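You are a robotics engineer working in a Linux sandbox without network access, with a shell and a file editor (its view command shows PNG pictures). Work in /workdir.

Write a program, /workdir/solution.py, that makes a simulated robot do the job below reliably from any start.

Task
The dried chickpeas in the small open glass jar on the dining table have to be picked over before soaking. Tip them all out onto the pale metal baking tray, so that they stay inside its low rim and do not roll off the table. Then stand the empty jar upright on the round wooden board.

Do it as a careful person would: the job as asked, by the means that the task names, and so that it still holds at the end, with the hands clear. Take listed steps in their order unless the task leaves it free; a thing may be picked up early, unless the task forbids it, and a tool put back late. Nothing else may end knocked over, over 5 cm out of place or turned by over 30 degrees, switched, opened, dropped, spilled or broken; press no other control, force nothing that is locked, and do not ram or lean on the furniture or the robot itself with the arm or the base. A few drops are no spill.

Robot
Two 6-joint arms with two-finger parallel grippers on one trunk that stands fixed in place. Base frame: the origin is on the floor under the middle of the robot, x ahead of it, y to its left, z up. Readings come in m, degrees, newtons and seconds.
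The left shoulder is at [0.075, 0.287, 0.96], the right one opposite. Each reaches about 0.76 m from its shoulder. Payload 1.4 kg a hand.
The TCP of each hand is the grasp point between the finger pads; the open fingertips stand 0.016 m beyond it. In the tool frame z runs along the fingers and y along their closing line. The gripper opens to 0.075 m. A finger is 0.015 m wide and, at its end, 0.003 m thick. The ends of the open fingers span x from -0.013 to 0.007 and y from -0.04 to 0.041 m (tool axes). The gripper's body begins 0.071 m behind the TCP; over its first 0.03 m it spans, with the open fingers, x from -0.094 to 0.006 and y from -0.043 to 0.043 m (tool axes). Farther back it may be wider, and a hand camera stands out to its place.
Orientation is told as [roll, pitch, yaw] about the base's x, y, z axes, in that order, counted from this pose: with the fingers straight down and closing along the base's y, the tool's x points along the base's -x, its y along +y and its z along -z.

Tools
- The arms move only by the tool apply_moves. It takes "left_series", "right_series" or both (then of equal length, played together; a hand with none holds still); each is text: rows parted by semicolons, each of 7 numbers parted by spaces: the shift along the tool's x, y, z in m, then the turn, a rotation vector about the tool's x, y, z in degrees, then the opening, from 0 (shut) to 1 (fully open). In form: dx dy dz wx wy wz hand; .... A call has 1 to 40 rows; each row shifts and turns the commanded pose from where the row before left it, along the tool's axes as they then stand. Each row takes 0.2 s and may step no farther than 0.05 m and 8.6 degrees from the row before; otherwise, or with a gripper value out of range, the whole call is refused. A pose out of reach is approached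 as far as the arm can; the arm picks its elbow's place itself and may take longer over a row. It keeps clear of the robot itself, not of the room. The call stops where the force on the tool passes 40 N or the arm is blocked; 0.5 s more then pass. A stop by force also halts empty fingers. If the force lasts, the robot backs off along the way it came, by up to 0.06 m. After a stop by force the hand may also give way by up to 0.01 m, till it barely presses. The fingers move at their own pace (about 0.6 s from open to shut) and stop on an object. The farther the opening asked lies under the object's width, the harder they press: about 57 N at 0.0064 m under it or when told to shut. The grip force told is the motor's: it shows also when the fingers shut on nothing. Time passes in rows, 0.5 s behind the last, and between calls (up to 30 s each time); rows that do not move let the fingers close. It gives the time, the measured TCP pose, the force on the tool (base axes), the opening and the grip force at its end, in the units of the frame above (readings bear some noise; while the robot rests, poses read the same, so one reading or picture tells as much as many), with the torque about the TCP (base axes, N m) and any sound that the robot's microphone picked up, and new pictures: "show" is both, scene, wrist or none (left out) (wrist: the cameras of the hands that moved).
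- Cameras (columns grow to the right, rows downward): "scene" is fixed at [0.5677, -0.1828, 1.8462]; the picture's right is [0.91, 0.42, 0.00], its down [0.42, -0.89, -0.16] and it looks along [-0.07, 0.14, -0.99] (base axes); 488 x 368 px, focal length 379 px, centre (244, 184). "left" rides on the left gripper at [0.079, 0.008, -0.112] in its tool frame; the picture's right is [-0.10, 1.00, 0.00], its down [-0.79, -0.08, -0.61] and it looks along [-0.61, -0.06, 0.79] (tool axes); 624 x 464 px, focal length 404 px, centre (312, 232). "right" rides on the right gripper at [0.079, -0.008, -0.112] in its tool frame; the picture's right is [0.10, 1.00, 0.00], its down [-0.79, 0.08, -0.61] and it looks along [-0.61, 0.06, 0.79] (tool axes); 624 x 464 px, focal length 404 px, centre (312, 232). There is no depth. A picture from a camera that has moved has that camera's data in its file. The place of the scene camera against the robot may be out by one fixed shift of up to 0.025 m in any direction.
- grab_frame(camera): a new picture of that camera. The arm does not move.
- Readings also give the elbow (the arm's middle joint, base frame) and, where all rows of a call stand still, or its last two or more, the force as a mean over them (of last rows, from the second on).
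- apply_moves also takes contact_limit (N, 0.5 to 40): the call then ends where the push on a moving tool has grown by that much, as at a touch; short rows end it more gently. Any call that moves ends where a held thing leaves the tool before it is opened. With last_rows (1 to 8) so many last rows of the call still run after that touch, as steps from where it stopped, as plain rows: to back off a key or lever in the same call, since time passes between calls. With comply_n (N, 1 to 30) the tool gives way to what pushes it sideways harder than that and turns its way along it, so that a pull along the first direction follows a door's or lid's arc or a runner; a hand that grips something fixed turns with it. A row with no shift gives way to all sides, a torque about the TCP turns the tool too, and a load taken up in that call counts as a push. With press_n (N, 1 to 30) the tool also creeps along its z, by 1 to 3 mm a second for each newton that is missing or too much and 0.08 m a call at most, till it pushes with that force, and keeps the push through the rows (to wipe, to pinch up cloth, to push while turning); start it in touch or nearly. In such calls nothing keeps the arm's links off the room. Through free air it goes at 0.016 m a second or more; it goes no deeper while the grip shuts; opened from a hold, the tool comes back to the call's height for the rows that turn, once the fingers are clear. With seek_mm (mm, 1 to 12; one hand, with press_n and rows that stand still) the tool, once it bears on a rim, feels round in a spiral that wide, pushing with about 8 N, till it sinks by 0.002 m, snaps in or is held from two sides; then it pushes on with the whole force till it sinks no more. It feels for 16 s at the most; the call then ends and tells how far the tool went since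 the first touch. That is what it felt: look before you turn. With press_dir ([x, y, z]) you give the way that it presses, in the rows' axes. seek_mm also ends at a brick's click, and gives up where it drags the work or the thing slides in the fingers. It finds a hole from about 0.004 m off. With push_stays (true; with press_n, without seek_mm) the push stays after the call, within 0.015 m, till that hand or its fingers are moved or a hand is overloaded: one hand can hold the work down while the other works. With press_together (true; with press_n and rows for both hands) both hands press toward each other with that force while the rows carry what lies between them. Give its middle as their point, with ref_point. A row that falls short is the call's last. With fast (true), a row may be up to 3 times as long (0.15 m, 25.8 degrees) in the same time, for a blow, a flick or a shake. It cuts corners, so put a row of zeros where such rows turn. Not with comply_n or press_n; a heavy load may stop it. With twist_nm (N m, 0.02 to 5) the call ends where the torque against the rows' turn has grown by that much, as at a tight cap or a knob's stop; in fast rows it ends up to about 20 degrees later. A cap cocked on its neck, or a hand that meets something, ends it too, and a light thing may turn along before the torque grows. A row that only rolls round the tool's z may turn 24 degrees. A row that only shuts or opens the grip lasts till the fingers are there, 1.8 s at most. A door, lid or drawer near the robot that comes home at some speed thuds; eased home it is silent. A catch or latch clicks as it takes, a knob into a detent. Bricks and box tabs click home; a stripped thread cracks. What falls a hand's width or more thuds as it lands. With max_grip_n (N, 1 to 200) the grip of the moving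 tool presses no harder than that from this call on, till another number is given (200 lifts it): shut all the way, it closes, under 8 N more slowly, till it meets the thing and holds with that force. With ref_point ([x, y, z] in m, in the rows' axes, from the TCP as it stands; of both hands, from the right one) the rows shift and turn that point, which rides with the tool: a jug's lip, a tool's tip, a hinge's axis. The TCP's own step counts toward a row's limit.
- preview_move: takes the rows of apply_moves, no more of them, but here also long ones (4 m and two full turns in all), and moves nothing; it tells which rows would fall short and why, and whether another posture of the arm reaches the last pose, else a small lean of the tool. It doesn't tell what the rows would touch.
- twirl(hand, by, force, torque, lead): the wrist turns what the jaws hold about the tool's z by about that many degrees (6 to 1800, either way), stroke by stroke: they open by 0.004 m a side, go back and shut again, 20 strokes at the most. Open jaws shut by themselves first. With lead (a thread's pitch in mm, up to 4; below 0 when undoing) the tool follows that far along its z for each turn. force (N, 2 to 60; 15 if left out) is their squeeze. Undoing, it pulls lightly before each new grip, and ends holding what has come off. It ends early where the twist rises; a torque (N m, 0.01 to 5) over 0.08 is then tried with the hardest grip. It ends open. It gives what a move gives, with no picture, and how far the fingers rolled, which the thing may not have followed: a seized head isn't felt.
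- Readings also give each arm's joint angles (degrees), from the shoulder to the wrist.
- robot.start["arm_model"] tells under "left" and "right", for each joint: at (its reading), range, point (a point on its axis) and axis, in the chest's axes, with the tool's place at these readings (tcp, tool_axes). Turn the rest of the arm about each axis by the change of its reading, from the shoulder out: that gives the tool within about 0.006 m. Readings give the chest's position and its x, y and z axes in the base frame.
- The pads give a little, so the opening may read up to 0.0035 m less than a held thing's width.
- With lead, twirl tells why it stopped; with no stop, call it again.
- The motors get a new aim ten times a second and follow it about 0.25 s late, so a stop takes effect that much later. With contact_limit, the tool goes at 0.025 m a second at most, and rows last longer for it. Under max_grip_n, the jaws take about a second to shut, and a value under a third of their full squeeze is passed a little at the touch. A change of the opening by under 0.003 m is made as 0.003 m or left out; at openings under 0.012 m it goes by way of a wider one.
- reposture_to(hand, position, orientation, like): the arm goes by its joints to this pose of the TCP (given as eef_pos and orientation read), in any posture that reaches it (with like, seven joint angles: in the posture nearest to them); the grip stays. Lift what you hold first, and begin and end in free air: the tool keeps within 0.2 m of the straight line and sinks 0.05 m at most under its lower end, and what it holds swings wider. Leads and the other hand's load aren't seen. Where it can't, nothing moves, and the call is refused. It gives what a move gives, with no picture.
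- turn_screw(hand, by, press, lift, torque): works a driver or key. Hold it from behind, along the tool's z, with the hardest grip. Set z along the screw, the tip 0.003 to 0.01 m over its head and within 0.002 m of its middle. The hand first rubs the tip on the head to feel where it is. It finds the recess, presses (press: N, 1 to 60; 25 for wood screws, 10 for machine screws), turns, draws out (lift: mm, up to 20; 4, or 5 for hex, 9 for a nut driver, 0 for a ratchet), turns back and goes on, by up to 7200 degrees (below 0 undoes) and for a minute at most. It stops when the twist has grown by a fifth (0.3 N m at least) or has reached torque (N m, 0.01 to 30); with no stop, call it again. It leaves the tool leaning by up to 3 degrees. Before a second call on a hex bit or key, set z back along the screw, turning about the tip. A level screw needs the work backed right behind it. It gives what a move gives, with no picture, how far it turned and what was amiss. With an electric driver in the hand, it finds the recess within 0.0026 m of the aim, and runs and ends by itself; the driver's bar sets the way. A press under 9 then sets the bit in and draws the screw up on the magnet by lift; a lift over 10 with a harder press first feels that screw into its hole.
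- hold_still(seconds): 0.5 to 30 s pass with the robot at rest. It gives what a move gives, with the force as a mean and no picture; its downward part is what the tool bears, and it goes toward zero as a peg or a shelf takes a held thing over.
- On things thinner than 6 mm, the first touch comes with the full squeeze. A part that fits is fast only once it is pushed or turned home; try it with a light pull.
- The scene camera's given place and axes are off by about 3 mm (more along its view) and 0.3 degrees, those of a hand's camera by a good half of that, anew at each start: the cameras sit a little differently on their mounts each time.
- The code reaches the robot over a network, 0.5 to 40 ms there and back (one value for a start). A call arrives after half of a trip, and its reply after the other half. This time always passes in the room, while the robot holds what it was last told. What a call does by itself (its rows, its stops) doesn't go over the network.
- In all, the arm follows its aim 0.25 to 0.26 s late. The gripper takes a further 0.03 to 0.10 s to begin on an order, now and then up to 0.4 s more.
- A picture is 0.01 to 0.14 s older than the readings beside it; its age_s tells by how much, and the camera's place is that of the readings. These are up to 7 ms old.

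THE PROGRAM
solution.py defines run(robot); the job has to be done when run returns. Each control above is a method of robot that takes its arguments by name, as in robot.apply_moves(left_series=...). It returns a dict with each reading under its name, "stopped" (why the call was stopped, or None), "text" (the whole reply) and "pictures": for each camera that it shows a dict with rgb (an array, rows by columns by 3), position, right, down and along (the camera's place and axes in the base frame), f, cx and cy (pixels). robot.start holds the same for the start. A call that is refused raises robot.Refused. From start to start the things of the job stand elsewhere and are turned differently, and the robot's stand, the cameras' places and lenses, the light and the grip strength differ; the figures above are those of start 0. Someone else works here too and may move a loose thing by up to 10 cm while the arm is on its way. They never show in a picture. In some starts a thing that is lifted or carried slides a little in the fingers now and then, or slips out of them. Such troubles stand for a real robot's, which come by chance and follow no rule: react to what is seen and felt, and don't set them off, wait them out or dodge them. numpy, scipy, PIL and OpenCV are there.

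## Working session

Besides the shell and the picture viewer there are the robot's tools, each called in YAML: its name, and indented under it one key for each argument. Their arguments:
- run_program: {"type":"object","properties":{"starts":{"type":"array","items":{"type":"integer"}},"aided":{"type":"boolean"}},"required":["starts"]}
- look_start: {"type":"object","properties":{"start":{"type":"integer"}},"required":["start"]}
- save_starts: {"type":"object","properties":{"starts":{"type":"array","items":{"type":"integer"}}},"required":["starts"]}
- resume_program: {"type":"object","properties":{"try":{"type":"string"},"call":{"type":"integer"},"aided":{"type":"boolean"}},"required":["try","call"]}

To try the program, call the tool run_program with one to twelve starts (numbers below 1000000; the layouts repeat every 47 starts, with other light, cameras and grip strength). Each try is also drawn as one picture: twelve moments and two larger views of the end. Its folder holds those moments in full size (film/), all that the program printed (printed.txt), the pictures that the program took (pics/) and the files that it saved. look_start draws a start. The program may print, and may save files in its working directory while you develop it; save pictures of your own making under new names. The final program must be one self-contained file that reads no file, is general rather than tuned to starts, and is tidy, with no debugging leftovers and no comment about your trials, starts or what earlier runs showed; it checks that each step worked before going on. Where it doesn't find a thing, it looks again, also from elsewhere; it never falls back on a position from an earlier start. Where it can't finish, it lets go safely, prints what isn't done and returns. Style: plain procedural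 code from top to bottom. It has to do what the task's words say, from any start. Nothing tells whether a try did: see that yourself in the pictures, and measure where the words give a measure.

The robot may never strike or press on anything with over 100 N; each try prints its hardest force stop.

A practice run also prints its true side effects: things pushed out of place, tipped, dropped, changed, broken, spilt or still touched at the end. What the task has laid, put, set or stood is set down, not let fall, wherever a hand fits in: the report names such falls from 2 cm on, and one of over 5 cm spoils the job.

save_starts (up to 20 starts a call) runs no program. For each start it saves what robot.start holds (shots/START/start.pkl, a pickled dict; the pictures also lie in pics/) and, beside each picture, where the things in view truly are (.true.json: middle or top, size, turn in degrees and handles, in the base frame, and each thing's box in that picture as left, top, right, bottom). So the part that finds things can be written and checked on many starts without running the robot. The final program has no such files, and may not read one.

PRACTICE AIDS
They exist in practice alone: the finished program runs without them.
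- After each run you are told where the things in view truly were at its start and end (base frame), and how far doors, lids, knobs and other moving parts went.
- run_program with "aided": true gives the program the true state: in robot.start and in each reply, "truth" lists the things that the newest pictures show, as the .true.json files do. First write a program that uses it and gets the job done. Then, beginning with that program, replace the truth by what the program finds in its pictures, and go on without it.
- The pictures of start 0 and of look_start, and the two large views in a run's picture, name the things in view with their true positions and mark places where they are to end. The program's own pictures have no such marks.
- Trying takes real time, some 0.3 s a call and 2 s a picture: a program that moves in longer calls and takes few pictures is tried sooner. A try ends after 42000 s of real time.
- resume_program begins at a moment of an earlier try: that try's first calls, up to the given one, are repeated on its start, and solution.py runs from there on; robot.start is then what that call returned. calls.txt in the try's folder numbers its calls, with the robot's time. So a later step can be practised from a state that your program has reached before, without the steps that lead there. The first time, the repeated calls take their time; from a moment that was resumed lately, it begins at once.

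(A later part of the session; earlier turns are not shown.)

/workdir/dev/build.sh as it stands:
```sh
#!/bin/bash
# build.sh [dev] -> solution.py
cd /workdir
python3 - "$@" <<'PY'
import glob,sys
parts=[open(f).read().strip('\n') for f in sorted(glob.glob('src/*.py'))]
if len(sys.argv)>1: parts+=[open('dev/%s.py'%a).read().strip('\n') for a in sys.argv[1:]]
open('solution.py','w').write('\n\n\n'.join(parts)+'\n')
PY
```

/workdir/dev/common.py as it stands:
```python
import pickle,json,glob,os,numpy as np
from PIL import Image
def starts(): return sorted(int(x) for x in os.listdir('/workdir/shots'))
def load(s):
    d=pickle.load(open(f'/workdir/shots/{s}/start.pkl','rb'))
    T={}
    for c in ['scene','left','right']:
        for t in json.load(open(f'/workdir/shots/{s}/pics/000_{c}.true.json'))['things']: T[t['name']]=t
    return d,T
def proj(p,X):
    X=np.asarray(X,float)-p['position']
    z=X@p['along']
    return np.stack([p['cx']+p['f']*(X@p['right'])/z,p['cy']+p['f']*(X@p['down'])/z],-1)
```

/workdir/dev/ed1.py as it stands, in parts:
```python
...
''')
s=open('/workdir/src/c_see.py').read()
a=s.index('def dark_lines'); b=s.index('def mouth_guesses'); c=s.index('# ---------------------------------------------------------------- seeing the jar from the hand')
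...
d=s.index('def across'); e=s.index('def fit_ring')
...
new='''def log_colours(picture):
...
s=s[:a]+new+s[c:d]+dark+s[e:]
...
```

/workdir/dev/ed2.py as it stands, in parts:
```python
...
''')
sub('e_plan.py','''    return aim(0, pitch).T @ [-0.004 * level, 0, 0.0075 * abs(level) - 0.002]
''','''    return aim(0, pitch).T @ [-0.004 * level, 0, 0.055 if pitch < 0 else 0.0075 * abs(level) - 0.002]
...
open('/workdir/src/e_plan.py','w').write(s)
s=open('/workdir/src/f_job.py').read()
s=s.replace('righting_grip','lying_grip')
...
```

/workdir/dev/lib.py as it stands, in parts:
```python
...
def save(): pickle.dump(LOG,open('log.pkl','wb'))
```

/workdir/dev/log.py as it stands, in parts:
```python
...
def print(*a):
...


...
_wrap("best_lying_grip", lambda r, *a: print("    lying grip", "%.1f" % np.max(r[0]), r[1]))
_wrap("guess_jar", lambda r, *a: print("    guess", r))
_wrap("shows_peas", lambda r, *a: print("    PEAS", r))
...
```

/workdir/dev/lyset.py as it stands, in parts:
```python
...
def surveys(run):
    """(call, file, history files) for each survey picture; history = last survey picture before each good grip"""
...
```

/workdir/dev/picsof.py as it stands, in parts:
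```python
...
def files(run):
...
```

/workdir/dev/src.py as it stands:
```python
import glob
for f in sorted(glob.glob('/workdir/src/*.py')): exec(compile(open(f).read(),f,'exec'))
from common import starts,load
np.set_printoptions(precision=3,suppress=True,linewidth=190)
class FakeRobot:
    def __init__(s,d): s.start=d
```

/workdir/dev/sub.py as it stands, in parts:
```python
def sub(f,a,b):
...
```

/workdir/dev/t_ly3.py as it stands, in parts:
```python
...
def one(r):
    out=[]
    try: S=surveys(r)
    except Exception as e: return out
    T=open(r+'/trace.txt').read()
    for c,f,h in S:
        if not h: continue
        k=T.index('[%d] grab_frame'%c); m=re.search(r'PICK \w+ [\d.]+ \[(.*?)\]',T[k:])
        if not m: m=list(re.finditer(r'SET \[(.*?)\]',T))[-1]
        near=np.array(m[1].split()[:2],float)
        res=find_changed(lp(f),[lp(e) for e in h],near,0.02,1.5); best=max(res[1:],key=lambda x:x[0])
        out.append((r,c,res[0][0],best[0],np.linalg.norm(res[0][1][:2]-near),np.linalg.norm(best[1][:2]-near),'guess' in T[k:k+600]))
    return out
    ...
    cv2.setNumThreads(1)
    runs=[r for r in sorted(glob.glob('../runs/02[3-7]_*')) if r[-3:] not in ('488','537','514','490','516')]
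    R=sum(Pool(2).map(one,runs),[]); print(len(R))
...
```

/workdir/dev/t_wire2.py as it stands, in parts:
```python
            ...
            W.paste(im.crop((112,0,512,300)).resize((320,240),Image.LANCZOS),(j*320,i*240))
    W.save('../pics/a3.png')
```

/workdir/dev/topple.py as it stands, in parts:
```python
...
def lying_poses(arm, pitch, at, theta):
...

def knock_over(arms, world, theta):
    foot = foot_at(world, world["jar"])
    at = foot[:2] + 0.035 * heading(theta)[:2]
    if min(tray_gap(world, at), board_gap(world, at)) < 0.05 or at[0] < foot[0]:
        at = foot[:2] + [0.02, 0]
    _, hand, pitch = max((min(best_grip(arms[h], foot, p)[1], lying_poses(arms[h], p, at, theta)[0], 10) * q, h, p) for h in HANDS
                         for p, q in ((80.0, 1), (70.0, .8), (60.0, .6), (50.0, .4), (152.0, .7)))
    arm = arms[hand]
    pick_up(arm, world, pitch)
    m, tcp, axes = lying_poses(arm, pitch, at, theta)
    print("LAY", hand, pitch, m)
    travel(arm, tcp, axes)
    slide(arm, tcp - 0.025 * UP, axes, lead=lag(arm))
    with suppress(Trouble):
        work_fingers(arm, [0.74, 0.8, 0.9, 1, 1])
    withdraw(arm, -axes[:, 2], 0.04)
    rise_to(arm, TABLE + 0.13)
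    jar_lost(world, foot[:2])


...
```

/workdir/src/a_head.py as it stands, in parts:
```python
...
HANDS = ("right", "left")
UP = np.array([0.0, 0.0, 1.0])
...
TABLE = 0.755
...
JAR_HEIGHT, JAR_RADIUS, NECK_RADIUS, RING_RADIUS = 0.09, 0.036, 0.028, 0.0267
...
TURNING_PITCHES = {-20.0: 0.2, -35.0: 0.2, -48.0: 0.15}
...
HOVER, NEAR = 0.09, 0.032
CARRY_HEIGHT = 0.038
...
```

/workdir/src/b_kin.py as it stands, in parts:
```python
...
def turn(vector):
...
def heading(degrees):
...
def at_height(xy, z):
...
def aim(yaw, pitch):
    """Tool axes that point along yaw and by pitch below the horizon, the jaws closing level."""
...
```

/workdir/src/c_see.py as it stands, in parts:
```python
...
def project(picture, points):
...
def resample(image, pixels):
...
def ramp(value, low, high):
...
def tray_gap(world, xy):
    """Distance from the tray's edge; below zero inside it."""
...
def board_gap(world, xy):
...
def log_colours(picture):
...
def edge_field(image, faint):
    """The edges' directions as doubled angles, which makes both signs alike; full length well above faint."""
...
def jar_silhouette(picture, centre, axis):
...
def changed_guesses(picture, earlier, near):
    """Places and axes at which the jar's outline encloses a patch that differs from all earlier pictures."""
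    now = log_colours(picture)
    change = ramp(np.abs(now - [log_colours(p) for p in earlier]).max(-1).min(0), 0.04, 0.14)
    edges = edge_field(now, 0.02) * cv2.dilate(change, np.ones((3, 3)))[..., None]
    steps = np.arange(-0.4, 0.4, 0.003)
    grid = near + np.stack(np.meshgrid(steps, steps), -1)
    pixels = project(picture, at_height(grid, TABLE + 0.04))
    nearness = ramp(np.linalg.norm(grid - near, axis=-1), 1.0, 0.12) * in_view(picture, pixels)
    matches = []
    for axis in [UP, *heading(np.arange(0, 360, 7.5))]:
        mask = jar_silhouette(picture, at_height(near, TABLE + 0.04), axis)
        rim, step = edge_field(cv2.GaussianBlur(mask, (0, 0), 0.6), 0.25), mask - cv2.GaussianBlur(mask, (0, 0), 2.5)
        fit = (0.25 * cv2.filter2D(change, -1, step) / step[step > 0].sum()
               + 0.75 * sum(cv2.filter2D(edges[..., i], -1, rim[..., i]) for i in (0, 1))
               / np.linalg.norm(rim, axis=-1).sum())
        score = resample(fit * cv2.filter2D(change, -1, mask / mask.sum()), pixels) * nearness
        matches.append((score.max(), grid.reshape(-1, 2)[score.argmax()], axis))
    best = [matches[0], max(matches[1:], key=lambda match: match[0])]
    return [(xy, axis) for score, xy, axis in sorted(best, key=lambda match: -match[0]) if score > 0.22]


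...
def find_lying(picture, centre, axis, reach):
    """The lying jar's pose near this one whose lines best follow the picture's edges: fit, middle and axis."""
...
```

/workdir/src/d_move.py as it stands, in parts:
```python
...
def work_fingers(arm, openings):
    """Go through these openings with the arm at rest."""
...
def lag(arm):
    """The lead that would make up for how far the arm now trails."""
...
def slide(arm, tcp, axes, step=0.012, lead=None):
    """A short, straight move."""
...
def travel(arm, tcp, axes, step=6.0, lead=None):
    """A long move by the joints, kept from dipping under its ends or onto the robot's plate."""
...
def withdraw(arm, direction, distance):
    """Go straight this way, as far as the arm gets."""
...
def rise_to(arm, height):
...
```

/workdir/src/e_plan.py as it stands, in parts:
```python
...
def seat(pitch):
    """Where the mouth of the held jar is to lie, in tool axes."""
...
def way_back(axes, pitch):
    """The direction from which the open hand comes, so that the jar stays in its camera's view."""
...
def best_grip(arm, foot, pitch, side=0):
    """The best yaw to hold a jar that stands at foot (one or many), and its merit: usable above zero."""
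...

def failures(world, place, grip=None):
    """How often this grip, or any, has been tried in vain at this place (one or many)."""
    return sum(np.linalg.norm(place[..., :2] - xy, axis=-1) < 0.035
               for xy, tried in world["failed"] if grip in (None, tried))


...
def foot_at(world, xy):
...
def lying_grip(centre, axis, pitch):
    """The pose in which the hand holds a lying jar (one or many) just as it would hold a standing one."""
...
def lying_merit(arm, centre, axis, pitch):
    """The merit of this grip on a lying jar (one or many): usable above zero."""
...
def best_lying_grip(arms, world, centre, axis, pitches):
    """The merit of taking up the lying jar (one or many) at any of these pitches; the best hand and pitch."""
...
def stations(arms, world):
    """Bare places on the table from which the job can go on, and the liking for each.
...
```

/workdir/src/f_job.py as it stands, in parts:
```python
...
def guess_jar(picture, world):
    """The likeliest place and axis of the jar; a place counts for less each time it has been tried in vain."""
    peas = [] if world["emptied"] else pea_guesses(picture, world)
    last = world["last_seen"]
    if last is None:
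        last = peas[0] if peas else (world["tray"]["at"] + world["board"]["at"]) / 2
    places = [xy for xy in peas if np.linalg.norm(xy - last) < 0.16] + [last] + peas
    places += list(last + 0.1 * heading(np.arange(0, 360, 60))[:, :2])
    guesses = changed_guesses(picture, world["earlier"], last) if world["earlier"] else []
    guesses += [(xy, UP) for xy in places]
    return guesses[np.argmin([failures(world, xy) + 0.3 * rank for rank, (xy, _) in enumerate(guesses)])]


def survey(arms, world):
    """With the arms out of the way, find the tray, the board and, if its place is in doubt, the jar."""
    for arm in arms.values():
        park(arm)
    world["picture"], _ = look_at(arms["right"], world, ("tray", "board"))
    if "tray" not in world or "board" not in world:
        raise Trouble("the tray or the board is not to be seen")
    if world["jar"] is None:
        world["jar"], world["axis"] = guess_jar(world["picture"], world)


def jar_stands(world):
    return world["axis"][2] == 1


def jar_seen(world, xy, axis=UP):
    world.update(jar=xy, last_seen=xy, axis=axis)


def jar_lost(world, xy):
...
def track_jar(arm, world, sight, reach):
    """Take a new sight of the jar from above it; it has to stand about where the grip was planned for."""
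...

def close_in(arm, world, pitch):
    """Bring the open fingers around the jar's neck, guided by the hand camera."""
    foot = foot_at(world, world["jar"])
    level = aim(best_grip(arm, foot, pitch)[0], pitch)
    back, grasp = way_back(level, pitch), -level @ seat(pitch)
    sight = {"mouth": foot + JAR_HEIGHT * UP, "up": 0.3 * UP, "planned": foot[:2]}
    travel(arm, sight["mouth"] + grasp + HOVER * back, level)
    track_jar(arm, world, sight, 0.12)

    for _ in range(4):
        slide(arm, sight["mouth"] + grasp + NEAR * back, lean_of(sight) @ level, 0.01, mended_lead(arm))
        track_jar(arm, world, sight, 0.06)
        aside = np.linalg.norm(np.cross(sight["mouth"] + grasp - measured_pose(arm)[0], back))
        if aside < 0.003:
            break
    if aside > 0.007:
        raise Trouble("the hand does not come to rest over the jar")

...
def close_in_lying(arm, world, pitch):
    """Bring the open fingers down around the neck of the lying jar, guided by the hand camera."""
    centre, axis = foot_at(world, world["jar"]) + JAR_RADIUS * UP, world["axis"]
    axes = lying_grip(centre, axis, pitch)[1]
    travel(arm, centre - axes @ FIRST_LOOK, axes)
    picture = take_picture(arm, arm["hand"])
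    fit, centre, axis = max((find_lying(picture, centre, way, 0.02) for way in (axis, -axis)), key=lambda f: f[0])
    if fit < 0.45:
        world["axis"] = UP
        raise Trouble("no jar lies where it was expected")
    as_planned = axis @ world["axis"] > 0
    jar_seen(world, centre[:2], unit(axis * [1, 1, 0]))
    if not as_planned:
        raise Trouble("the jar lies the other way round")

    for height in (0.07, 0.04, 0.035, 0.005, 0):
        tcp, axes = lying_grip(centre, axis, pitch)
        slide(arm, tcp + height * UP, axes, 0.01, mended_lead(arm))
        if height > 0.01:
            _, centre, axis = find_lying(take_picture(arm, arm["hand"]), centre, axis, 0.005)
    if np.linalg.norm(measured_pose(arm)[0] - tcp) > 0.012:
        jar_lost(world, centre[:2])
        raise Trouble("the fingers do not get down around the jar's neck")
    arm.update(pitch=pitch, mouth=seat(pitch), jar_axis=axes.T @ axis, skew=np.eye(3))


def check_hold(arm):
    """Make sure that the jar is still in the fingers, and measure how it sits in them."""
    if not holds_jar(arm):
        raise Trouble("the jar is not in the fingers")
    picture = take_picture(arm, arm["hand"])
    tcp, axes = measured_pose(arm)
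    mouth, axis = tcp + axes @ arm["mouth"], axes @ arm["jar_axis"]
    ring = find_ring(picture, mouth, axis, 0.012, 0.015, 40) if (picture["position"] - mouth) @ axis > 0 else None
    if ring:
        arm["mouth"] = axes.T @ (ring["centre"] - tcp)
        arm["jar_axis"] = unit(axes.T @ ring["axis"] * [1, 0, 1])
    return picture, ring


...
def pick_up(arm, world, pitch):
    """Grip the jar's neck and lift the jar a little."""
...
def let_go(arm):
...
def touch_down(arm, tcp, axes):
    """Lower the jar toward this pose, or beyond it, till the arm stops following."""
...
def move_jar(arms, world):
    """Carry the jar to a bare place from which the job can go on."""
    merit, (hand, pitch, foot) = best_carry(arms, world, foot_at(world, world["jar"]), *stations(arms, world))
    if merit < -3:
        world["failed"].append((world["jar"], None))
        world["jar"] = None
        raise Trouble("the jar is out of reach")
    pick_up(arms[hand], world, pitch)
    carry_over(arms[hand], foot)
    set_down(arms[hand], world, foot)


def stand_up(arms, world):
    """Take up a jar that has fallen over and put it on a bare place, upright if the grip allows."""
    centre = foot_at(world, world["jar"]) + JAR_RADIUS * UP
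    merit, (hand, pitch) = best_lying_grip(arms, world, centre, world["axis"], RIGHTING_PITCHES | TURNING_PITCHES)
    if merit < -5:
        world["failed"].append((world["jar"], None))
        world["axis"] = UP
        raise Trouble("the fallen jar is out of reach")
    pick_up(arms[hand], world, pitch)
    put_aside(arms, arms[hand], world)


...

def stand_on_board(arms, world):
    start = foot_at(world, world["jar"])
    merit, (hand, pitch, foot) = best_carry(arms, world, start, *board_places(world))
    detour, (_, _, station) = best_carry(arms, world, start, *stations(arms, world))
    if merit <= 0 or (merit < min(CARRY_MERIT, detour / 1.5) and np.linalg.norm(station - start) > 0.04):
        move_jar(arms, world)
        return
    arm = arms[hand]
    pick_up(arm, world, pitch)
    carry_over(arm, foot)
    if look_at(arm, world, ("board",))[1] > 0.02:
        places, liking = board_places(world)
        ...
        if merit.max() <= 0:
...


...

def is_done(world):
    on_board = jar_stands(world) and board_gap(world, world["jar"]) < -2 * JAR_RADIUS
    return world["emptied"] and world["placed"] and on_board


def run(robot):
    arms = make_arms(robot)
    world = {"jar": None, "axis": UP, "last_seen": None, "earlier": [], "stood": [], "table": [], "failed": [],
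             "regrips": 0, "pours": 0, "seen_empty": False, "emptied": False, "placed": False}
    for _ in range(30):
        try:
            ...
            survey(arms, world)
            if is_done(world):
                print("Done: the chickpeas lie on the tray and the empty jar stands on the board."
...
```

```bash
cd /workdir; awk '/THETA/{p=1} p' runs/030_start3/trace.txt | cut -c1-190 | grep -v -E "^ +(tray|board|carry)" | head -70
```

```text
THETA 85.0
 == PICK left 152.0 [ 0.441  -0.0182]
[59]  t 84.8 left x22 at [ 0.4386 -0.021   0.9334] w 0.0749 gf 0 F [-11.8, 1.0, -0.3]
[60] grab_frame left TRUE jar [0.434, -0.015, 0.8] tilt 0
   ring [ 0.432  -0.0238  0.8507] axis [-0.05  0.07  1.  ] sup 1.00
    sight [ 0.4291 -0.0195  0.851 ] off [ -9.5   1.5 -82.4]
[61]  t 87.0 left x6 at [ 0.4305 -0.0236  0.8816] w 0.0749 gf 0 F [1.6, 0.1, 1.9]
[62] grab_frame left TRUE jar [0.434, -0.015, 0.8] tilt 0
   ring [ 0.4279 -0.0217  0.8513] axis [-0.06  0.07  1.  ] sup 0.99
    sight [ 0.4264 -0.0198  0.8516] off [ -4.1   3.8 -30. ]
[63]  t 88.0 left x1 at [ 0.4261 -0.0229  0.8762] w 0.0749 gf 0 F [6.6, -0.1, -0.9]
[64] grab_frame left TRUE jar [0.434, -0.015, 0.8] tilt 0
   ring [ 0.4275 -0.0216  0.8513] axis [-0.07  0.07  1.  ] sup 0.96
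    sight [ 0.4262 -0.0201  0.8514] off [  0.1   2.8 -24.8]
[65]  t 89.7 left x5 at [ 0.4246 -0.0233  0.8483] w 0.0749 gf 0 F [-0.7, -0.3, 1.5]
[66] grab_frame left TRUE jar [0.434, -0.015, 0.8] tilt 0
   ring [ 0.4251 -0.02    0.8518] axis [-0.07  0.05  1.  ] sup 0.94
[67]  t 91.5 left x4 at [ 0.424  -0.0233  0.8471] w 0.0585 gf 4 F [2.1, 0.3, 1.1]
[68]  t 92.2 left x1 at [ 0.4236 -0.0231  0.8466] w 0.0585 gf 3 F [-5.9, 2.3, 4.7]
[69]  t 93.3 left x2 at [ 0.4251 -0.0238  0.8527] w 0.0528 gf 54 F [2.8, 1.8, 4.0]
[70]  t 94.0 left x1 at [ 0.4251 -0.0238  0.8528] w 0.0528 gf 55 F [2.4, 1.0, 3.2]
[71]  t 95.5 left x5 at [ 0.4225 -0.0225  0.8752] w 0.0528 gf 55 F [2.6, 0.0, -2.6]
[72]  t 96.3 left x1 at [ 0.4239 -0.0227  0.8887] w 0.0528 gf 55 F [1.9, 0.0, -4.3]
[73] grab_frame left TRUE jar [0.435, -0.014, 0.834] tilt 4
   ring [ 0.4273 -0.0208  0.8887] axis [-0.07 -0.03  1.  ] sup 0.81
   HELD mouth [-1.5 -2.2 -2.8] depth -0.3 pitch 157 tilt 5 true-read [  4.   6. -10.]
LAY left 152.0 9.140924081462467
[74]  t 101.7 left x24 at [0.4439 0.0569 0.8462] w 0.0528 gf 55 F [-4.0, 3.6, -2.4]
[75]  t 102.8 left x3 at [0.4525 0.0508 0.8316] w 0.0528 gf 55 F [3.2, -2.8, -0.3]
[76]  t 104.9 left x5 at [0.452  0.0504 0.8313] w 0.0749 gf 0 F [-0.4, 0.9, -0.8]
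[77]  t 106.0 left x3 at [0.4495 0.0551 0.8628] w 0.0749 gf 0 F [0.9, -0.1, -1.8]
[78]  t 107.1 left x3 at [0.4484 0.056  0.9036] w 0.0749 gf 0 F [-0.9, 1.0, -1.6]
[79]  t 107.8 left x1 at [0.4481 0.0557 0.9145] w 0.0749 gf 0 F [6.6, -4.7, 1.0]
[80]  t 111.6 left x16 at [0.2596 0.3318 1.1109] w 0.0749 gf 0 F [1.4, -1.1, 0.6]
[81] grab_frame scene TRUE jar [0.462, 0.034, 0.79] tilt 91
    changed guesses [(array([0.449 , 0.0198]), array([0., 0., 1.])), (array([0.437 , 0.0138]), array([-1.,  0.,  0.]))]
    guess (array([0.449 , 0.0198]), array([0., 0., 1.]))
 == PICK left 80.0 [0.449  0.0198]
[82]  t 118.0 left x20 at [0.4364 0.0305 0.9369] w 0.0749 gf 0 F [-7.8, 6.1, -1.8]
[83] grab_frame left TRUE jar [0.462, 0.034, 0.79] tilt 91
   ring None
Taking the job up again: the jar is not where it was expected
[84]  t 122.2 left x16 at [0.2595 0.3345 1.112 ] w 0.0749 gf 0 F [0.8, 2.2, 0.1]
[85] grab_frame scene TRUE jar [0.462, 0.034, 0.79] tilt 91
    changed guesses [(array([0.449 , 0.0198]), array([0., 0., 1.])), (array([0.437 , 0.0138]), array([-1.,  0.,  0.]))]
    guess (array([ 0.441 , -0.0182]), array([0., 0., 1.]))
 == PICK left 70.0 [ 0.441  -0.0182]
[86]  t 128.0 left x17 at [ 0.4177 -0.0017  0.9303] w 0.0749 gf 0 F [-8.0, 6.6, -3.2]
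[87] grab_frame left TRUE jar [0.462, 0.034, 0.79] tilt 91
   ring None
Taking the job up again: the jar is not where it was expected
[88]  t 131.8 left x14 at [0.2605 0.3339 1.1072] w 0.0749 gf 0 F [0.6, 0.8, -0.9]
[89] grab_frame scene TRUE jar [0.462, 0.034, 0.79] tilt 91
    changed guesses [(array([0.449 , 0.0198]), array([0., 0., 1.])), (array([0.437 , 0.0138]), array([-1.,  0.,  0.]))]
    guess (array([ 0.541 , -0.0182]), array([0., 0., 1.]))
 == PICK left 60.0 [ 0.541  -0.0182]
[90]  t 137.9 left x19 at [0.5125 0.0026 0.93  ] w 0.0749 gf 0 F [-9.0, 5.4, -2.1]
[91] grab_frame left TRUE jar [0.462, 0.034, 0.79] tilt 91
   ring None
Taking the job up again: the jar is not where it was expected
[92]  t 141.9 left x15 at [0.257  0.3344 1.108 ] w 0.0749 gf 0 F [-0.7, -0.1, -3.3]
[93] grab_frame scene TRUE jar [0.462, 0.034, 0.79] tilt 91
    changed guesses [(array([0.449 , 0.0198]), array([0., 0., 1.])), (array([0.437 , 0.0138]), array([-1.,  0.,  0.]))]
    guess (array([0.449 , 0.0198]), array([0., 0., 1.]))
 == PICK left 70.0 [0.449  0.0198]
[94]  t 147.5 left x16 at [0.4277 0.0381 0.9324] w 0.0749 gf 0 F [-8.2, 5.7, -2.1]
[95] grab_frame left TRUE jar [0.462, 0.034, 0.79] tilt 91
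   ring None
Taking the job up again: the jar is not where it was expected
[96]  t 151.0 left x13 at [0.2596 0.3352 1.1085] w 0.0749 gf 0 F [0.0, 0.5, -4.3]
```

```bash
cd /workdir/dev; cat > v_ch.py <<'E'
from lyset import *
import sys
from PIL import Image
r=sys.argv[1]; call=int(sys.argv[2]); xy=np.array([float(sys.argv[3]),float(sys.argv[4])])
c,f,h=[s for s in surveys(r) if s[0]==call][0]
p=lp(f); E=[lp(e) for e in h]; now=log_colours(p)
change=ramp(np.abs(now-[log_colours(e) for e in E]).max(-1).min(0),0.04,0.14)
edges=edge_field(now,0.02)
x,y=project(p,at_height(xy,0.79)).astype(int)
ims=[e['rgb'] for e in E]+[p['rgb'],np.uint8(change*255),np.uint8(np.linalg.norm(edges,axis=-1)*255)]
W=Image.new('RGB',(360*len(ims),360))
for i,im in enumerate(ims): W.paste(Image.fromarray(im).crop((x-45,y-45,x+45,y+45)).resize((360,360),Image.BICUBIC),(i*360,0))
W.save('../pics/a3.png')
E
python3 v_ch.py ../runs/030_start3 81 0.454 0.02
```

```text
(no output)
```

View /workdir/pics/a3.png

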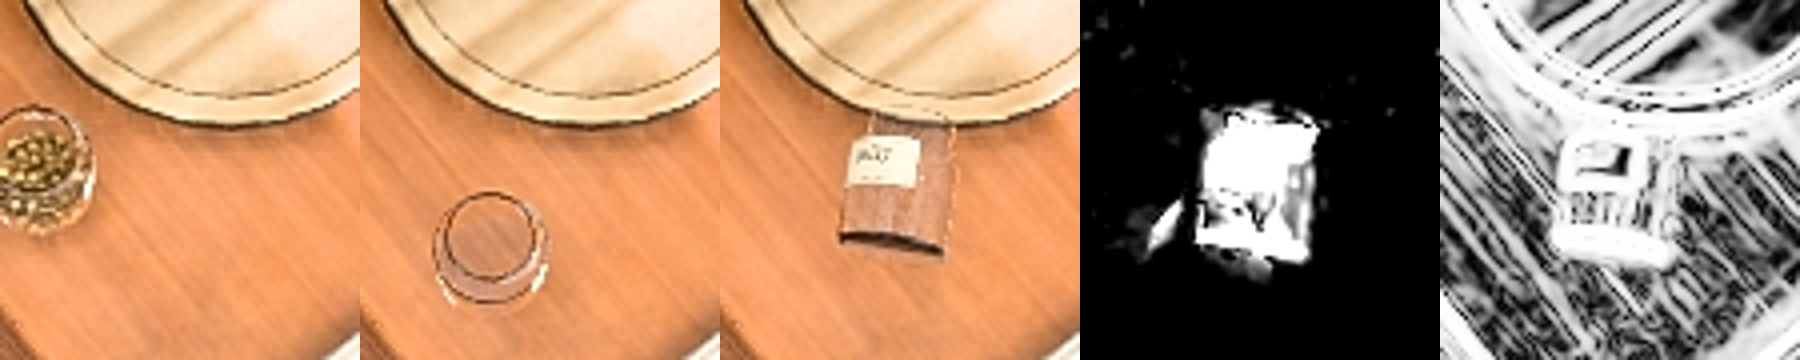

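```bash
cd /workdir/dev; cat > t_ch.py <<'E'
from lyset import *
import sys
def parts(picture, earlier, near, faint=0.02, blur=0.9):
    lc=lambda p: np.log(cv2.GaussianBlur(p["rgb"].astype(np.float32), (0, 0), blur) + 10)
    now = lc(picture)
    change = ramp(np.abs(now - [lc(p) for p in earlier]).max(-1).min(0), 0.04, 0.14)
    edges = edge_field(now, faint) * cv2.dilate(change, np.ones((3, 3)))[..., None]
    steps = np.arange(-0.1, 0.1, 0.003)
    grid = near + np.stack(np.meshgrid(steps, steps), -1)
    pixels = project(picture, at_height(grid, TABLE + 0.04))
    for k,axis in enumerate([UP, *heading(np.arange(0, 360, 7.5))]):
        mask = jar_silhouette(picture, at_height(near, TABLE + 0.04), axis)
        rim, step = edge_field(cv2.GaussianBlur(mask, (0, 0), 0.6), 0.25), mask - cv2.GaussianBlur(mask, (0, 0), 2.5)
        a=cv2.filter2D(change, -1, step) / step[step > 0].sum(); b=sum(cv2.filter2D(edges[..., i], -1, rim[..., i]) for i in (0, 1)) / np.linalg.norm(rim, axis=-1).sum(); c=cv2.filter2D(change, -1, mask / mask.sum())
        a,b,c=[resample(x,pixels).ravel() for x in (a,b,c)]
        s=(0.25*a+0.75*b)*c; i=s.argmax()
        print((k-1)*7.5,'%.2f step %.2f edge %.2f area %.2f'%(s[i],a[i],b[i],c[i]),grid.reshape(-1,2)[i])
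c,f,h=[s for s in surveys('../runs/030_start3') if s[0]==81][0]
parts(lp(f),[lp(e) for e in h],np.array([0.441,-0.018]))
print(lp(f)['right'],lp(f)['position'],lp(f)['f'])
E
python3 t_ch.py
```

```text
-7.5 0.34 step 0.41 edge 0.39 area 0.86 [0.449 0.02 ]
0.0 0.25 step 0.31 edge 0.39 area 0.68 [0.464 0.014]
7.5 0.20 step 0.26 edge 0.31 area 0.68 [0.461 0.02 ]
15.0 0.17 step 0.21 edge 0.26 area 0.69 [0.452 0.02 ]
22.5 0.15 step 0.18 edge 0.22 area 0.69 [0.449 0.017]
30.0 0.13 step 0.15 edge 0.21 area 0.67 [0.443 0.011]
37.5 0.10 step 0.16 edge 0.14 area 0.66 [0.443 0.008]
45.0 0.09 step 0.16 edge 0.12 area 0.67 [0.44  0.011]
52.5 0.10 step 0.21 edge 0.12 area 0.69 [0.443 0.008]
60.0 0.12 step 0.27 edge 0.14 area 0.70 [0.443 0.008]
67.5 0.15 step 0.31 edge 0.17 area 0.72 [0.443 0.011]
75.0 0.16 step 0.30 edge 0.20 area 0.72 [0.455 0.029]
82.5 0.23 step 0.45 edge 0.26 area 0.77 [0.452 0.023]
90.0 0.24 step 0.45 edge 0.26 area 0.77 [0.452 0.023]
97.5 0.19 step 0.26 edge 0.29 area 0.66 [ 0.449 -0.001]
105.0 0.14 step 0.21 edge 0.21 area 0.68 [0.44  0.029]
112.5 0.12 step 0.25 edge 0.14 area 0.70 [0.443 0.011]
120.0 0.12 step 0.33 edge 0.11 area 0.73 [0.455 0.017]
127.5 0.12 step 0.33 edge 0.12 area 0.72 [0.455 0.017]
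135.0 0.14 step 0.27 edge 0.18 area 0.70 [0.458 0.014]
142.5 0.15 step 0.23 edge 0.22 area 0.67 [0.461 0.014]
150.0 0.17 step 0.24 edge 0.25 area 0.67 [0.461 0.017]
157.5 0.18 step 0.24 edge 0.29 area 0.65 [0.464 0.02 ]
165.0 0.18 step 0.18 edge 0.28 area 0.69 [0.446 0.023]
172.5 0.23 step 0.31 edge 0.32 area 0.71 [0.44  0.014]
180.0 0.27 step 0.36 edge 0.38 area 0.71 [0.437 0.014]
187.5 0.25 step 0.28 edge 0.39 area 0.69 [0.434 0.011]
195.0 0.20 step 0.23 edge 0.31 area 0.69 [0.434 0.011]
202.5 0.17 step 0.21 edge 0.26 area 0.69 [0.449 0.014]
210.0 0.13 step 0.21 edge 0.18 area 0.68 [0.452 0.014]
217.5 0.10 step 0.15 edge 0.16 area 0.63 [ 0.431 -0.001]
225.0 0.09 step 0.14 edge 0.14 area 0.62 [0.428 0.002]
232.5 0.10 step 0.26 edge 0.10 area 0.70 [0.44  0.008]
240.0 0.11 step 0.21 edge 0.13 area 0.71 [0.443 0.008]
247.5 0.14 step 0.26 edge 0.17 area 0.72 [0.446 0.008]
255.0 0.17 step 0.31 edge 0.21 area 0.72 [0.449 0.005]
262.5 0.17 step 0.30 edge 0.23 area 0.71 [0.452 0.026]
270.0 0.19 step 0.31 edge 0.27 area 0.68 [ 0.449 -0.004]
277.5 0.19 step 0.32 edge 0.25 area 0.70 [ 0.452 -0.001]
285.0 0.18 step 0.29 edge 0.24 area 0.71 [0.449 0.002]
292.5 0.13 step 0.28 edge 0.14 area 0.72 [0.446 0.008]
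300.0 0.12 step 0.24 edge 0.15 area 0.68 [0.443 0.005]
307.5 0.10 step 0.27 edge 0.11 area 0.71 [0.458 0.014]
315.0 0.12 step 0.25 edge 0.14 area 0.69 [0.461 0.014]
322.5 0.15 step 0.26 edge 0.19 area 0.69 [0.461 0.014]
330.0 0.16 step 0.25 edge 0.23 area 0.68 [0.464 0.014]
337.5 0.17 step 0.21 edge 0.27 area 0.68 [0.461 0.011]
345.0 0.20 step 0.25 edge 0.30 area 0.67 [0.464 0.011]
352.5 0.23 step 0.32 edge 0.35 area 0.68 [0.464 0.011]
[0.994 0.109 0.   ] [ 0.454 -0.242  1.839] 418.6
```

```bash
cd /workdir/dev; cat > t_multi.py <<'E'
from lyset import *
from PIL import Image,ImageDraw
from multiprocessing import Pool
import src
def wires2(view):
    angles = np.arange(0, 360, 7.5) + np.array([[0], [1]])
    hoops = [np.roll(radius * heading(part) + along * UP, 1, -1) for along, radius, part in
             ((-0.0445, 0.0355, angles), (0.0165, 0.0355, angles[:, :25:2]), (0.045, RING_RADIUS, angles))]
    along = np.arange(-0.042, 0.016, 0.004)[:, None] + [[[0]], [[0.001]]]
    a=np.arctan2(view[2],view[1]); b=np.arccos(JAR_RADIUS/np.hypot(view[1],view[2]))
    return np.concatenate(hoops + [along * [1, 0, 0] + 0.0358*np.array([0, np.cos(a+s), np.sin(a+s)]) for s in (-b,b)], 1)
def search(p,centre):
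    out=[]
    for th in np.arange(0,360,30.):
        ax=heading(th); view=(p['position']-centre)@np.array([ax,heading(th+90),UP]).T
        src.jar_wires=lambda: wires2(view)
        f,c,a=find_lying(p,centre,ax,0.02); out.append((f,c,a,wires2(view)[0]))
    return sorted(out,key=lambda x:-x[0])
def job(x):
    f,centre=x; return search(lp(f),centre)
if __name__=='__main__':
    cv2.setNumThreads(1)
    J=[]
    for r,xy,c0,n in (('030_start3',(0.449,0.02),82,5),('024_start488',(0.572,0.136),130,4),('027_start537',(0.336,-0.376),110,4),('026_start514',(0.46,-0.522),45,4),('029_start31',(0.513,0.008),170,3)):
        F,L=files('../runs/'+r); k=0; centre=at_height(xy,TABLE+0.036)
        for c in sorted(F):
            if c<c0 or 'scene' in F[c]: continue
            p=lp(F[c]); px=project(p,centre)
            if 170<px[0]<454 and 60<px[1]<280 and k<n: J.append((F[c],centre)); k+=1
    R=Pool(2).map(job,J)
    W=Image.new('RGB',(5*390,4*290))
    for i,((f,centre),o) in enumerate(zip(J,R)):
        b=o[0]; other=max([x[0] for x in o if x[2]@b[2]<0.9])
        print(f[8:],'%.2f other %.2f'%(b[0],other),b[1],'%.0f'%np.degrees(np.arctan2(b[2][1],b[2][0])))
        p=lp(f); im=Image.fromarray(p['rgb']); d=ImageDraw.Draw(im)
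        Rm=Rotation.from_euler('ZY',[np.arctan2(b[2][1],b[2][0]),-np.arcsin(b[2][2])]).as_matrix()
        for q in project(p,b[1]+b[3]@Rm.T): d.ellipse([q[0]-1,q[1]-1,q[0]+1,q[1]+1],fill=(0,255,255))
        W.paste(im.resize((390,290),Image.LANCZOS),(i%5*390,i//5*290))
    W.save('../pics/a3.png')
E
time python3 t_multi.py
```

```text
030_start3/pics/100_left.png 0.51 other 0.38 [0.464 0.015 0.799] 85
030_start3/pics/124_left.png 0.42 other 0.37 [0.465 0.011 0.797] 88
030_start3/pics/161_left.png 0.51 other 0.34 [0.465 0.009 0.802] 86
030_start3/pics/193_left.png 0.42 other 0.38 [0.459 0.016 0.799] 85
024_start488/pics/158_left.png 0.47 other 0.46 [0.577 0.119 0.782] 16
024_start488/pics/167_left.png 0.44 other 0.37 [0.573 0.122 0.786] 14
024_start488/pics/171_left.png 0.38 other 0.33 [0.543 0.139 0.795] -145
024_start488/pics/175_left.png 0.39 other 0.38 [0.557 0.13  0.78 ] -59
027_start537/pics/144_right.png 0.54 other 0.43 [ 0.354 -0.391  0.797] -17
027_start537/pics/146_right.png 0.52 other 0.44 [ 0.349 -0.392  0.789] -16
027_start537/pics/152_right.png 0.53 other 0.46 [ 0.352 -0.393  0.797] -17
027_start537/pics/164_right.png 0.46 other 0.45 [ 0.394 -0.338  0.79 ] -114
026_start514/pics/073_right.png 0.49 other 0.47 [ 0.515 -0.514  0.785] 2
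026_start514/pics/080_right.png 0.45 other 0.44 [ 0.444 -0.53   0.786] -90
026_start514/pics/091_right.png 0.52 other 0.39 [ 0.449 -0.522  0.791] -87
026_start514/pics/095_right.png 0.58 other 0.51 [ 0.451 -0.525  0.789] -87
029_start31/pics/220_right.png 0.58 other 0.53 [0.476 0.044 0.782] 146
029_start31/pics/234_left.png 0.32 other 0.30 [ 0.517 -0.001  0.773] -163
029_start31/pics/236_left.png 0.42 other 0.36 [ 0.528 -0.004  0.797] 38
real	2m7.369s
user	3m53.218s
sys	0m5.183s
```

View /workdir/pics/a3.png

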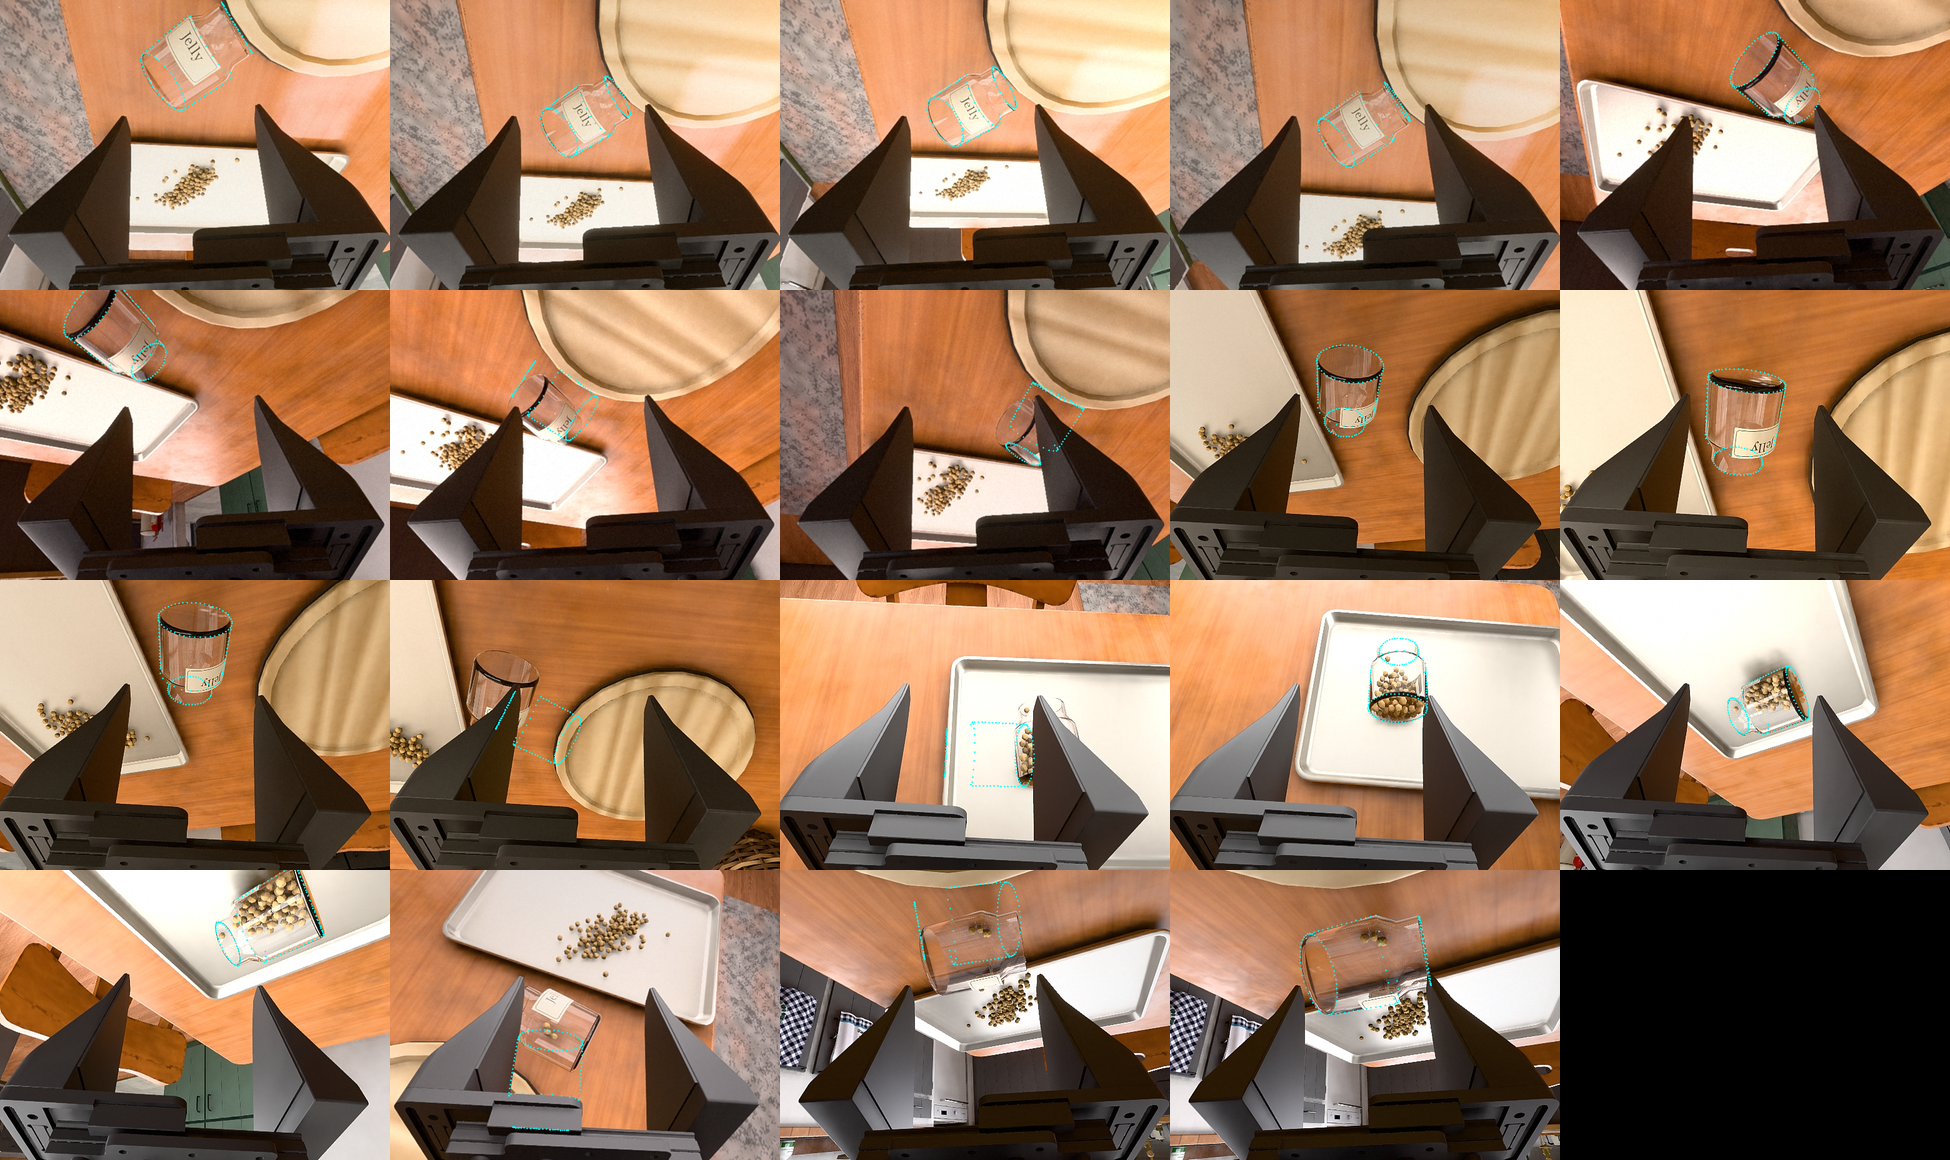

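```bash
cd /workdir/dev; cat > ed3.py <<'E'
from sub import sub
sub('e_plan.py','''def failures(world, place, grip=None):
    """How often this grip, or any, has been tried in vain at this place (one or many)."""
    return sum(np.linalg.norm(place[..., :2] - xy, axis=-1) < 0.035
               for xy, tried in world["failed"] if grip in (None, tried))
''','''def failures(world, place, what):
    """How often this grip or guess has been tried in vain at this place (one or many)."""
    return sum(np.linalg.norm(place[..., :2] - xy, axis=-1) < 0.035 for xy, tried in world["failed"] if tried == what)
''')
sub('c_see.py','if score > 0.22]','if score > 0.15]')
sub('f_job.py','''    """The likeliest place and axis of the jar; a place counts for less each time it has been tried in vain."""
''','''    """Take the likeliest place and axis of the jar; a guess counts for less each time it has been tried in vain.

    From above a lying jar looks nearly square, so each new try takes its axis to run across the one before."""
''')
sub('f_job.py','''    return guesses[np.argmin([failures(world, xy) + 0.3 * rank for rank, (xy, _) in enumerate(guesses)])]
''','''    tries = [failures(world, xy, stands(axis)) for xy, axis in guesses]
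    best = np.argmin(tries + 0.3 * np.arange(len(guesses)))
    xy, axis = guesses[best]
    world["failed"].append((xy, stands(axis)))
    world.update(jar=xy, axis=turn(UP * np.pi / 2 * tries[best]) @ axis, seen=False)
''')
sub('f_job.py','''        world["jar"], world["axis"] = guess_jar(world["picture"], world)


def jar_stands(world):
    return world["axis"][2] == 1


def jar_seen(world, xy, axis=UP):
    world.update(jar=xy, last_seen=xy, axis=axis)
''','''        guess_jar(world["picture"], world)


def stands(axis):
    return axis[2] > 0.5


def jar_seen(world, xy, axis=UP):
    world.update(jar=xy, last_seen=xy, axis=axis, seen=True)
''')
s=open('/workdir/src/f_job.py').read()
s=s.replace('jar_stands(world)','stands(world["axis"])')
open('/workdir/src/f_job.py','w').write(s)
sub('f_job.py','''def close_in(arm, world, pitch):
    """Bring the open fingers around the jar's neck, guided by the hand camera."""
    foot = foot_at(world, world["jar"])
    level = aim(best_grip(arm, foot, pitch)[0], pitch)
    back, grasp = way_back(level, pitch), -level @ seat(pitch)
    sight = {"mouth": foot + JAR_HEIGHT * UP, "up": 0.3 * UP, "planned": foot[:2]}
    travel(arm, sight["mouth"] + grasp + HOVER * back, level)
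    track_jar(arm, world, sight, 0.12)

''','''def hover_over(arm, world, pitch):
    """Look at the standing jar from above it; gives the tool axes for the grip, and the sight."""
    foot = foot_at(world, world["jar"])
    level = aim(best_grip(arm, foot, pitch)[0], pitch)
    sight = {"mouth": foot + JAR_HEIGHT * UP, "up": 0.3 * UP, "planned": foot[:2]}
    travel(arm, sight["mouth"] - level @ seat(pitch) + HOVER * way_back(level, pitch), level)
    track_jar(arm, world, sight, 0.12)
    return level, sight


def close_in(arm, world, pitch):
    """Bring the open fingers around the jar's neck, guided by the hand camera."""
    level, sight = hover_over(arm, world, pitch)
    back, grasp = way_back(level, pitch), -level @ seat(pitch)
''')
sub('f_job.py','''    if fit < 0.45:
        world["axis"] = UP
''','''    if fit < 0.47:
        world["jar"] = None
''')
sub('f_job.py','''    if merit < -3:
        world["failed"].append((world["jar"], None))
''','''    if merit < -3:
''')
sub('f_job.py','''    if merit < -5:
        world["failed"].append((world["jar"], None))
        world["axis"] = UP
''','''    if merit < -5:
        world["jar"] = None
''')
sub('f_job.py','''    detour, (_, _, station) =''','''    if is_placed(world):
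        hover_over(arms[hand], world, pitch)
        return
    detour, (_, _, station) =''')
sub('f_job.py','''def is_done(world):
    on_board = stands(world["axis"]) and board_gap(world, world["jar"]) < -2 * JAR_RADIUS
    return world["emptied"] and world["placed"] and on_board


''','')
sub('f_job.py','''def stand_on_board(arms, world):
''','''def is_placed(world):
    return world["placed"] and stands(world["axis"]) and board_gap(world, world["jar"]) < -2 * JAR_RADIUS


def stand_on_board(arms, world):
    """Carry the jar to the board, or a step toward it; if it is there but was not seen standing, look at it."""
''')
sub('f_job.py','''            if is_done(world):''','''            if is_placed(world) and world["seen"]:''')
sub('f_job.py','''    world = {"jar": None, "axis": UP, "last_seen": None, "earlier": [], "stood": [], "table": [], "failed": [],
             "regrips": 0, "pours": 0, "seen_empty": False, "emptied": False, "placed": False}
    for _ in range(30):''','''    world = {"jar": None, "axis": UP, "seen": False, "last_seen": None, "earlier": [], "stood": [], "table": [],
             "failed": [], "regrips": 0, "pours": 0, "seen_empty": False, "emptied": False, "placed": False}
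    for _ in range(40):''')
E
python3 ed3.py
sed -i 's/_wrap("guess_jar", lambda r, \*a: print("    guess", r))/_wrap("guess_jar", lambda r, p, world: print("    guess", world["jar"], world["axis"]))/' log.py
cat > t_ly4.py <<'E'
from lyset import *
from multiprocessing import Pool
def one(r):
    out=[]
    try: S=surveys(r)
    except Exception as e: return out
    T=open(r+'/trace.txt').read(); rng=np.random.default_rng(int(r.split('start')[1]))
    for c,f,h in S:
        if not h: continue
        k=T.index('[%d] grab_frame'%c); m=re.search(r'PICK \w+ [\d.]+ \[(.*?)\]',T[k:])
        if not m: m=list(re.finditer(r'SET \[(.*?)\]',T))[-1]
        near=np.array(m[1].split()[:2],float)
        g=changed_guesses(lp(f),[lp(e) for e in h],near+0.09*heading(rng.uniform(0,360))[:2])
        out.append((r,c,[(round(float(np.linalg.norm(xy-near)),3),bool(stands(a))) for xy,a in g]))
    return out
if __name__=='__main__':
    cv2.setNumThreads(1)
    runs=[r for r in sorted(glob.glob('../runs/02[3-7]_*')) if r[-3:] not in ('488','537','514','490','516')]
    R=sum(Pool(2).map(one,runs),[]); print(len(R))
    for x in R:
        if not x[2] or x[2][0][0]>0.04 or not x[2][0][1]: print(x)
E
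time python3 t_ly4.py
```

```text
153
('../runs/023_start473', 57, [(0.036, False), (0.016, True)])
('../runs/027_start527', 60, [(0.035, False), (0.023, True)])
('../runs/027_start561', 82, [(0.078, True), (0.081, False)])
('../runs/027_start561', 92, [(0.084, True), (0.084, False)])
('../runs/027_start561', 153, [(0.257, True), (0.26, False)])
real	2m10.402s
user	4m16.140s
sys	0m0.739s
```

```bash
cd /workdir; grep -n -E "PICK|SET|Taking|guess|Done|grab_frame scene" runs/027_start561/trace.txt | cut -c1-170 | tail -32; cd dev; python3 - <<'E'
s=open('topple.py').read()
a=s.index('def knock_over'); 
s=s[:a]+'''def knock_over(arms, world, thetas):
    foot = foot_at(world, world["jar"])
    for theta in thetas:
        at = foot[:2] + 0.035 * heading(theta)[:2]
        if min(tray_gap(world, at), board_gap(world, at)) < 0.05 or at[0] < foot[0]:
            at = foot[:2] + [0.02, 0]
        m, hand, pitch = max((min(best_grip(arms[h], foot, p)[1], lying_poses(arms[h], p, at, theta)[0], 10) * q, h, p) for h in HANDS
                             for p, q in ((80.0, 1), (70.0, .8), (60.0, .6), (50.0, .4), (152.0, .7)))
        if m > 1:
            break
    print("THETA", theta)
    arm = arms[hand]
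    pick_up(arm, world, pitch)
    m, tcp, axes = lying_poses(arm, pitch, at, theta)
    travel(arm, tcp, axes)
    slide(arm, tcp - 0.025 * UP, axes, lead=lag(arm))
    with suppress(Trouble):
        work_fingers(arm, [0.74, 0.8, 0.9, 1, 1])
    withdraw(arm, -axes[:, 2], 0.04)
    rise_to(arm, TABLE + 0.13)
    jar_lost(world, foot[:2])


_stand, _stand_up, _lay_down = stand_on_board, stand_up, lay_down


def stand_on_board(arms, world):
    if world.get("knocked"):
        return _stand(arms, world)
    seed = int(arms["right"]["shared"]["robot"].start["pictures"]["scene"]["rgb"].sum())
    knock_over(arms, world, np.random.default_rng(seed).uniform(-110, 110, 30))
    world["knocked"] = True


def stand_up(arms, world):
    """First take it by the body, if that is in reach, and lay it far off with its mouth away."""
    centre = foot_at(world, world["jar"]) + JAR_RADIUS * UP
    merit, (hand, pitch) = best_lying_grip(arms, world, centre, world["axis"], TURNING_PITCHES)
    if world.get("far") or merit <= 0:
        return _stand_up(arms, world)
    arm = arms[hand]
    pick_up(arm, world, pitch)
    world["far"] = True
    places = stations(arms, world)[0]
    centres, ways = np.broadcast_arrays(places[:, None] + JAR_RADIUS * UP, heading(np.arange(-45, 46, 15)))
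    room = np.minimum(tray_gap(world, centres[..., :2]), board_gap(world, centres[..., :2]))
    score = np.where(lying_merit(arm, centres, ways, pitch) > 1, centres[..., 0] + 3 * np.minimum(room, 0.06), 0)
    best = np.unravel_index(score.argmax(), score.shape)
    print("FAR", centres[best], ways[best])
    tcp, axes = lying_grip(centres[best], ways[best], pitch)
    travel(arm, tcp + CARRY_HEIGHT * UP, axes, step=4)
    touch_down(arm, tcp, axes)
    jar_lost(world, centres[best][:2])
    let_go(arm)
'''
open('topple.py','w').write(s)
E
./build.sh log topple; cd ..; python3 -c "import solution"
```

```text
127:    mouth guesses []
128:    guess [ 0.34  -0.346]
129: == PICK right 152.0 [ 0.34  -0.346]
137:Taking the job up again: the jar is not where it was expected
140:[82] grab_frame scene
143:    pea guesses [array([ 0.34 , -0.346])]
144:    mouth guesses []
145:    guess [ 0.4146 -0.3583]
146: == PICK right 152.0 [ 0.4146 -0.3583]
150:Taking the job up again: the jar is not where it was expected
153:[87] grab_frame scene
156:    pea guesses [array([ 0.34 , -0.346])]
157:    mouth guesses []
158:    guess [ 0.34  -0.346]
159: == PICK right 152.0 [ 0.34  -0.346]
163:Taking the job up again: the jar is not where it was expected
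166:[92] grab_frame scene
169:    pea guesses [array([ 0.34 , -0.346])]
170:    mouth guesses []
171:    guess [ 0.3646 -0.2717]
172: == PICK right 152.0 [ 0.3646 -0.2717]
176:Taking the job up again: the jar stands elsewhere
179:[97] grab_frame scene
182: == PICK right 152.0 [ 0.3441 -0.343 ]
213:[116] grab_frame scene
245: == SET [ 0.272 -0.31   0.755]
264:[153] grab_frame scene
270: == PICK right 80.0 [ 0.2727 -0.3167]
292:[168] grab_frame scene
294: == SET [ 0.4421 -0.1328  0.771 ]
313:[184] grab_frame scene
316:Done: the chickpeas lie on the tray and the empty jar stands on the board.
```

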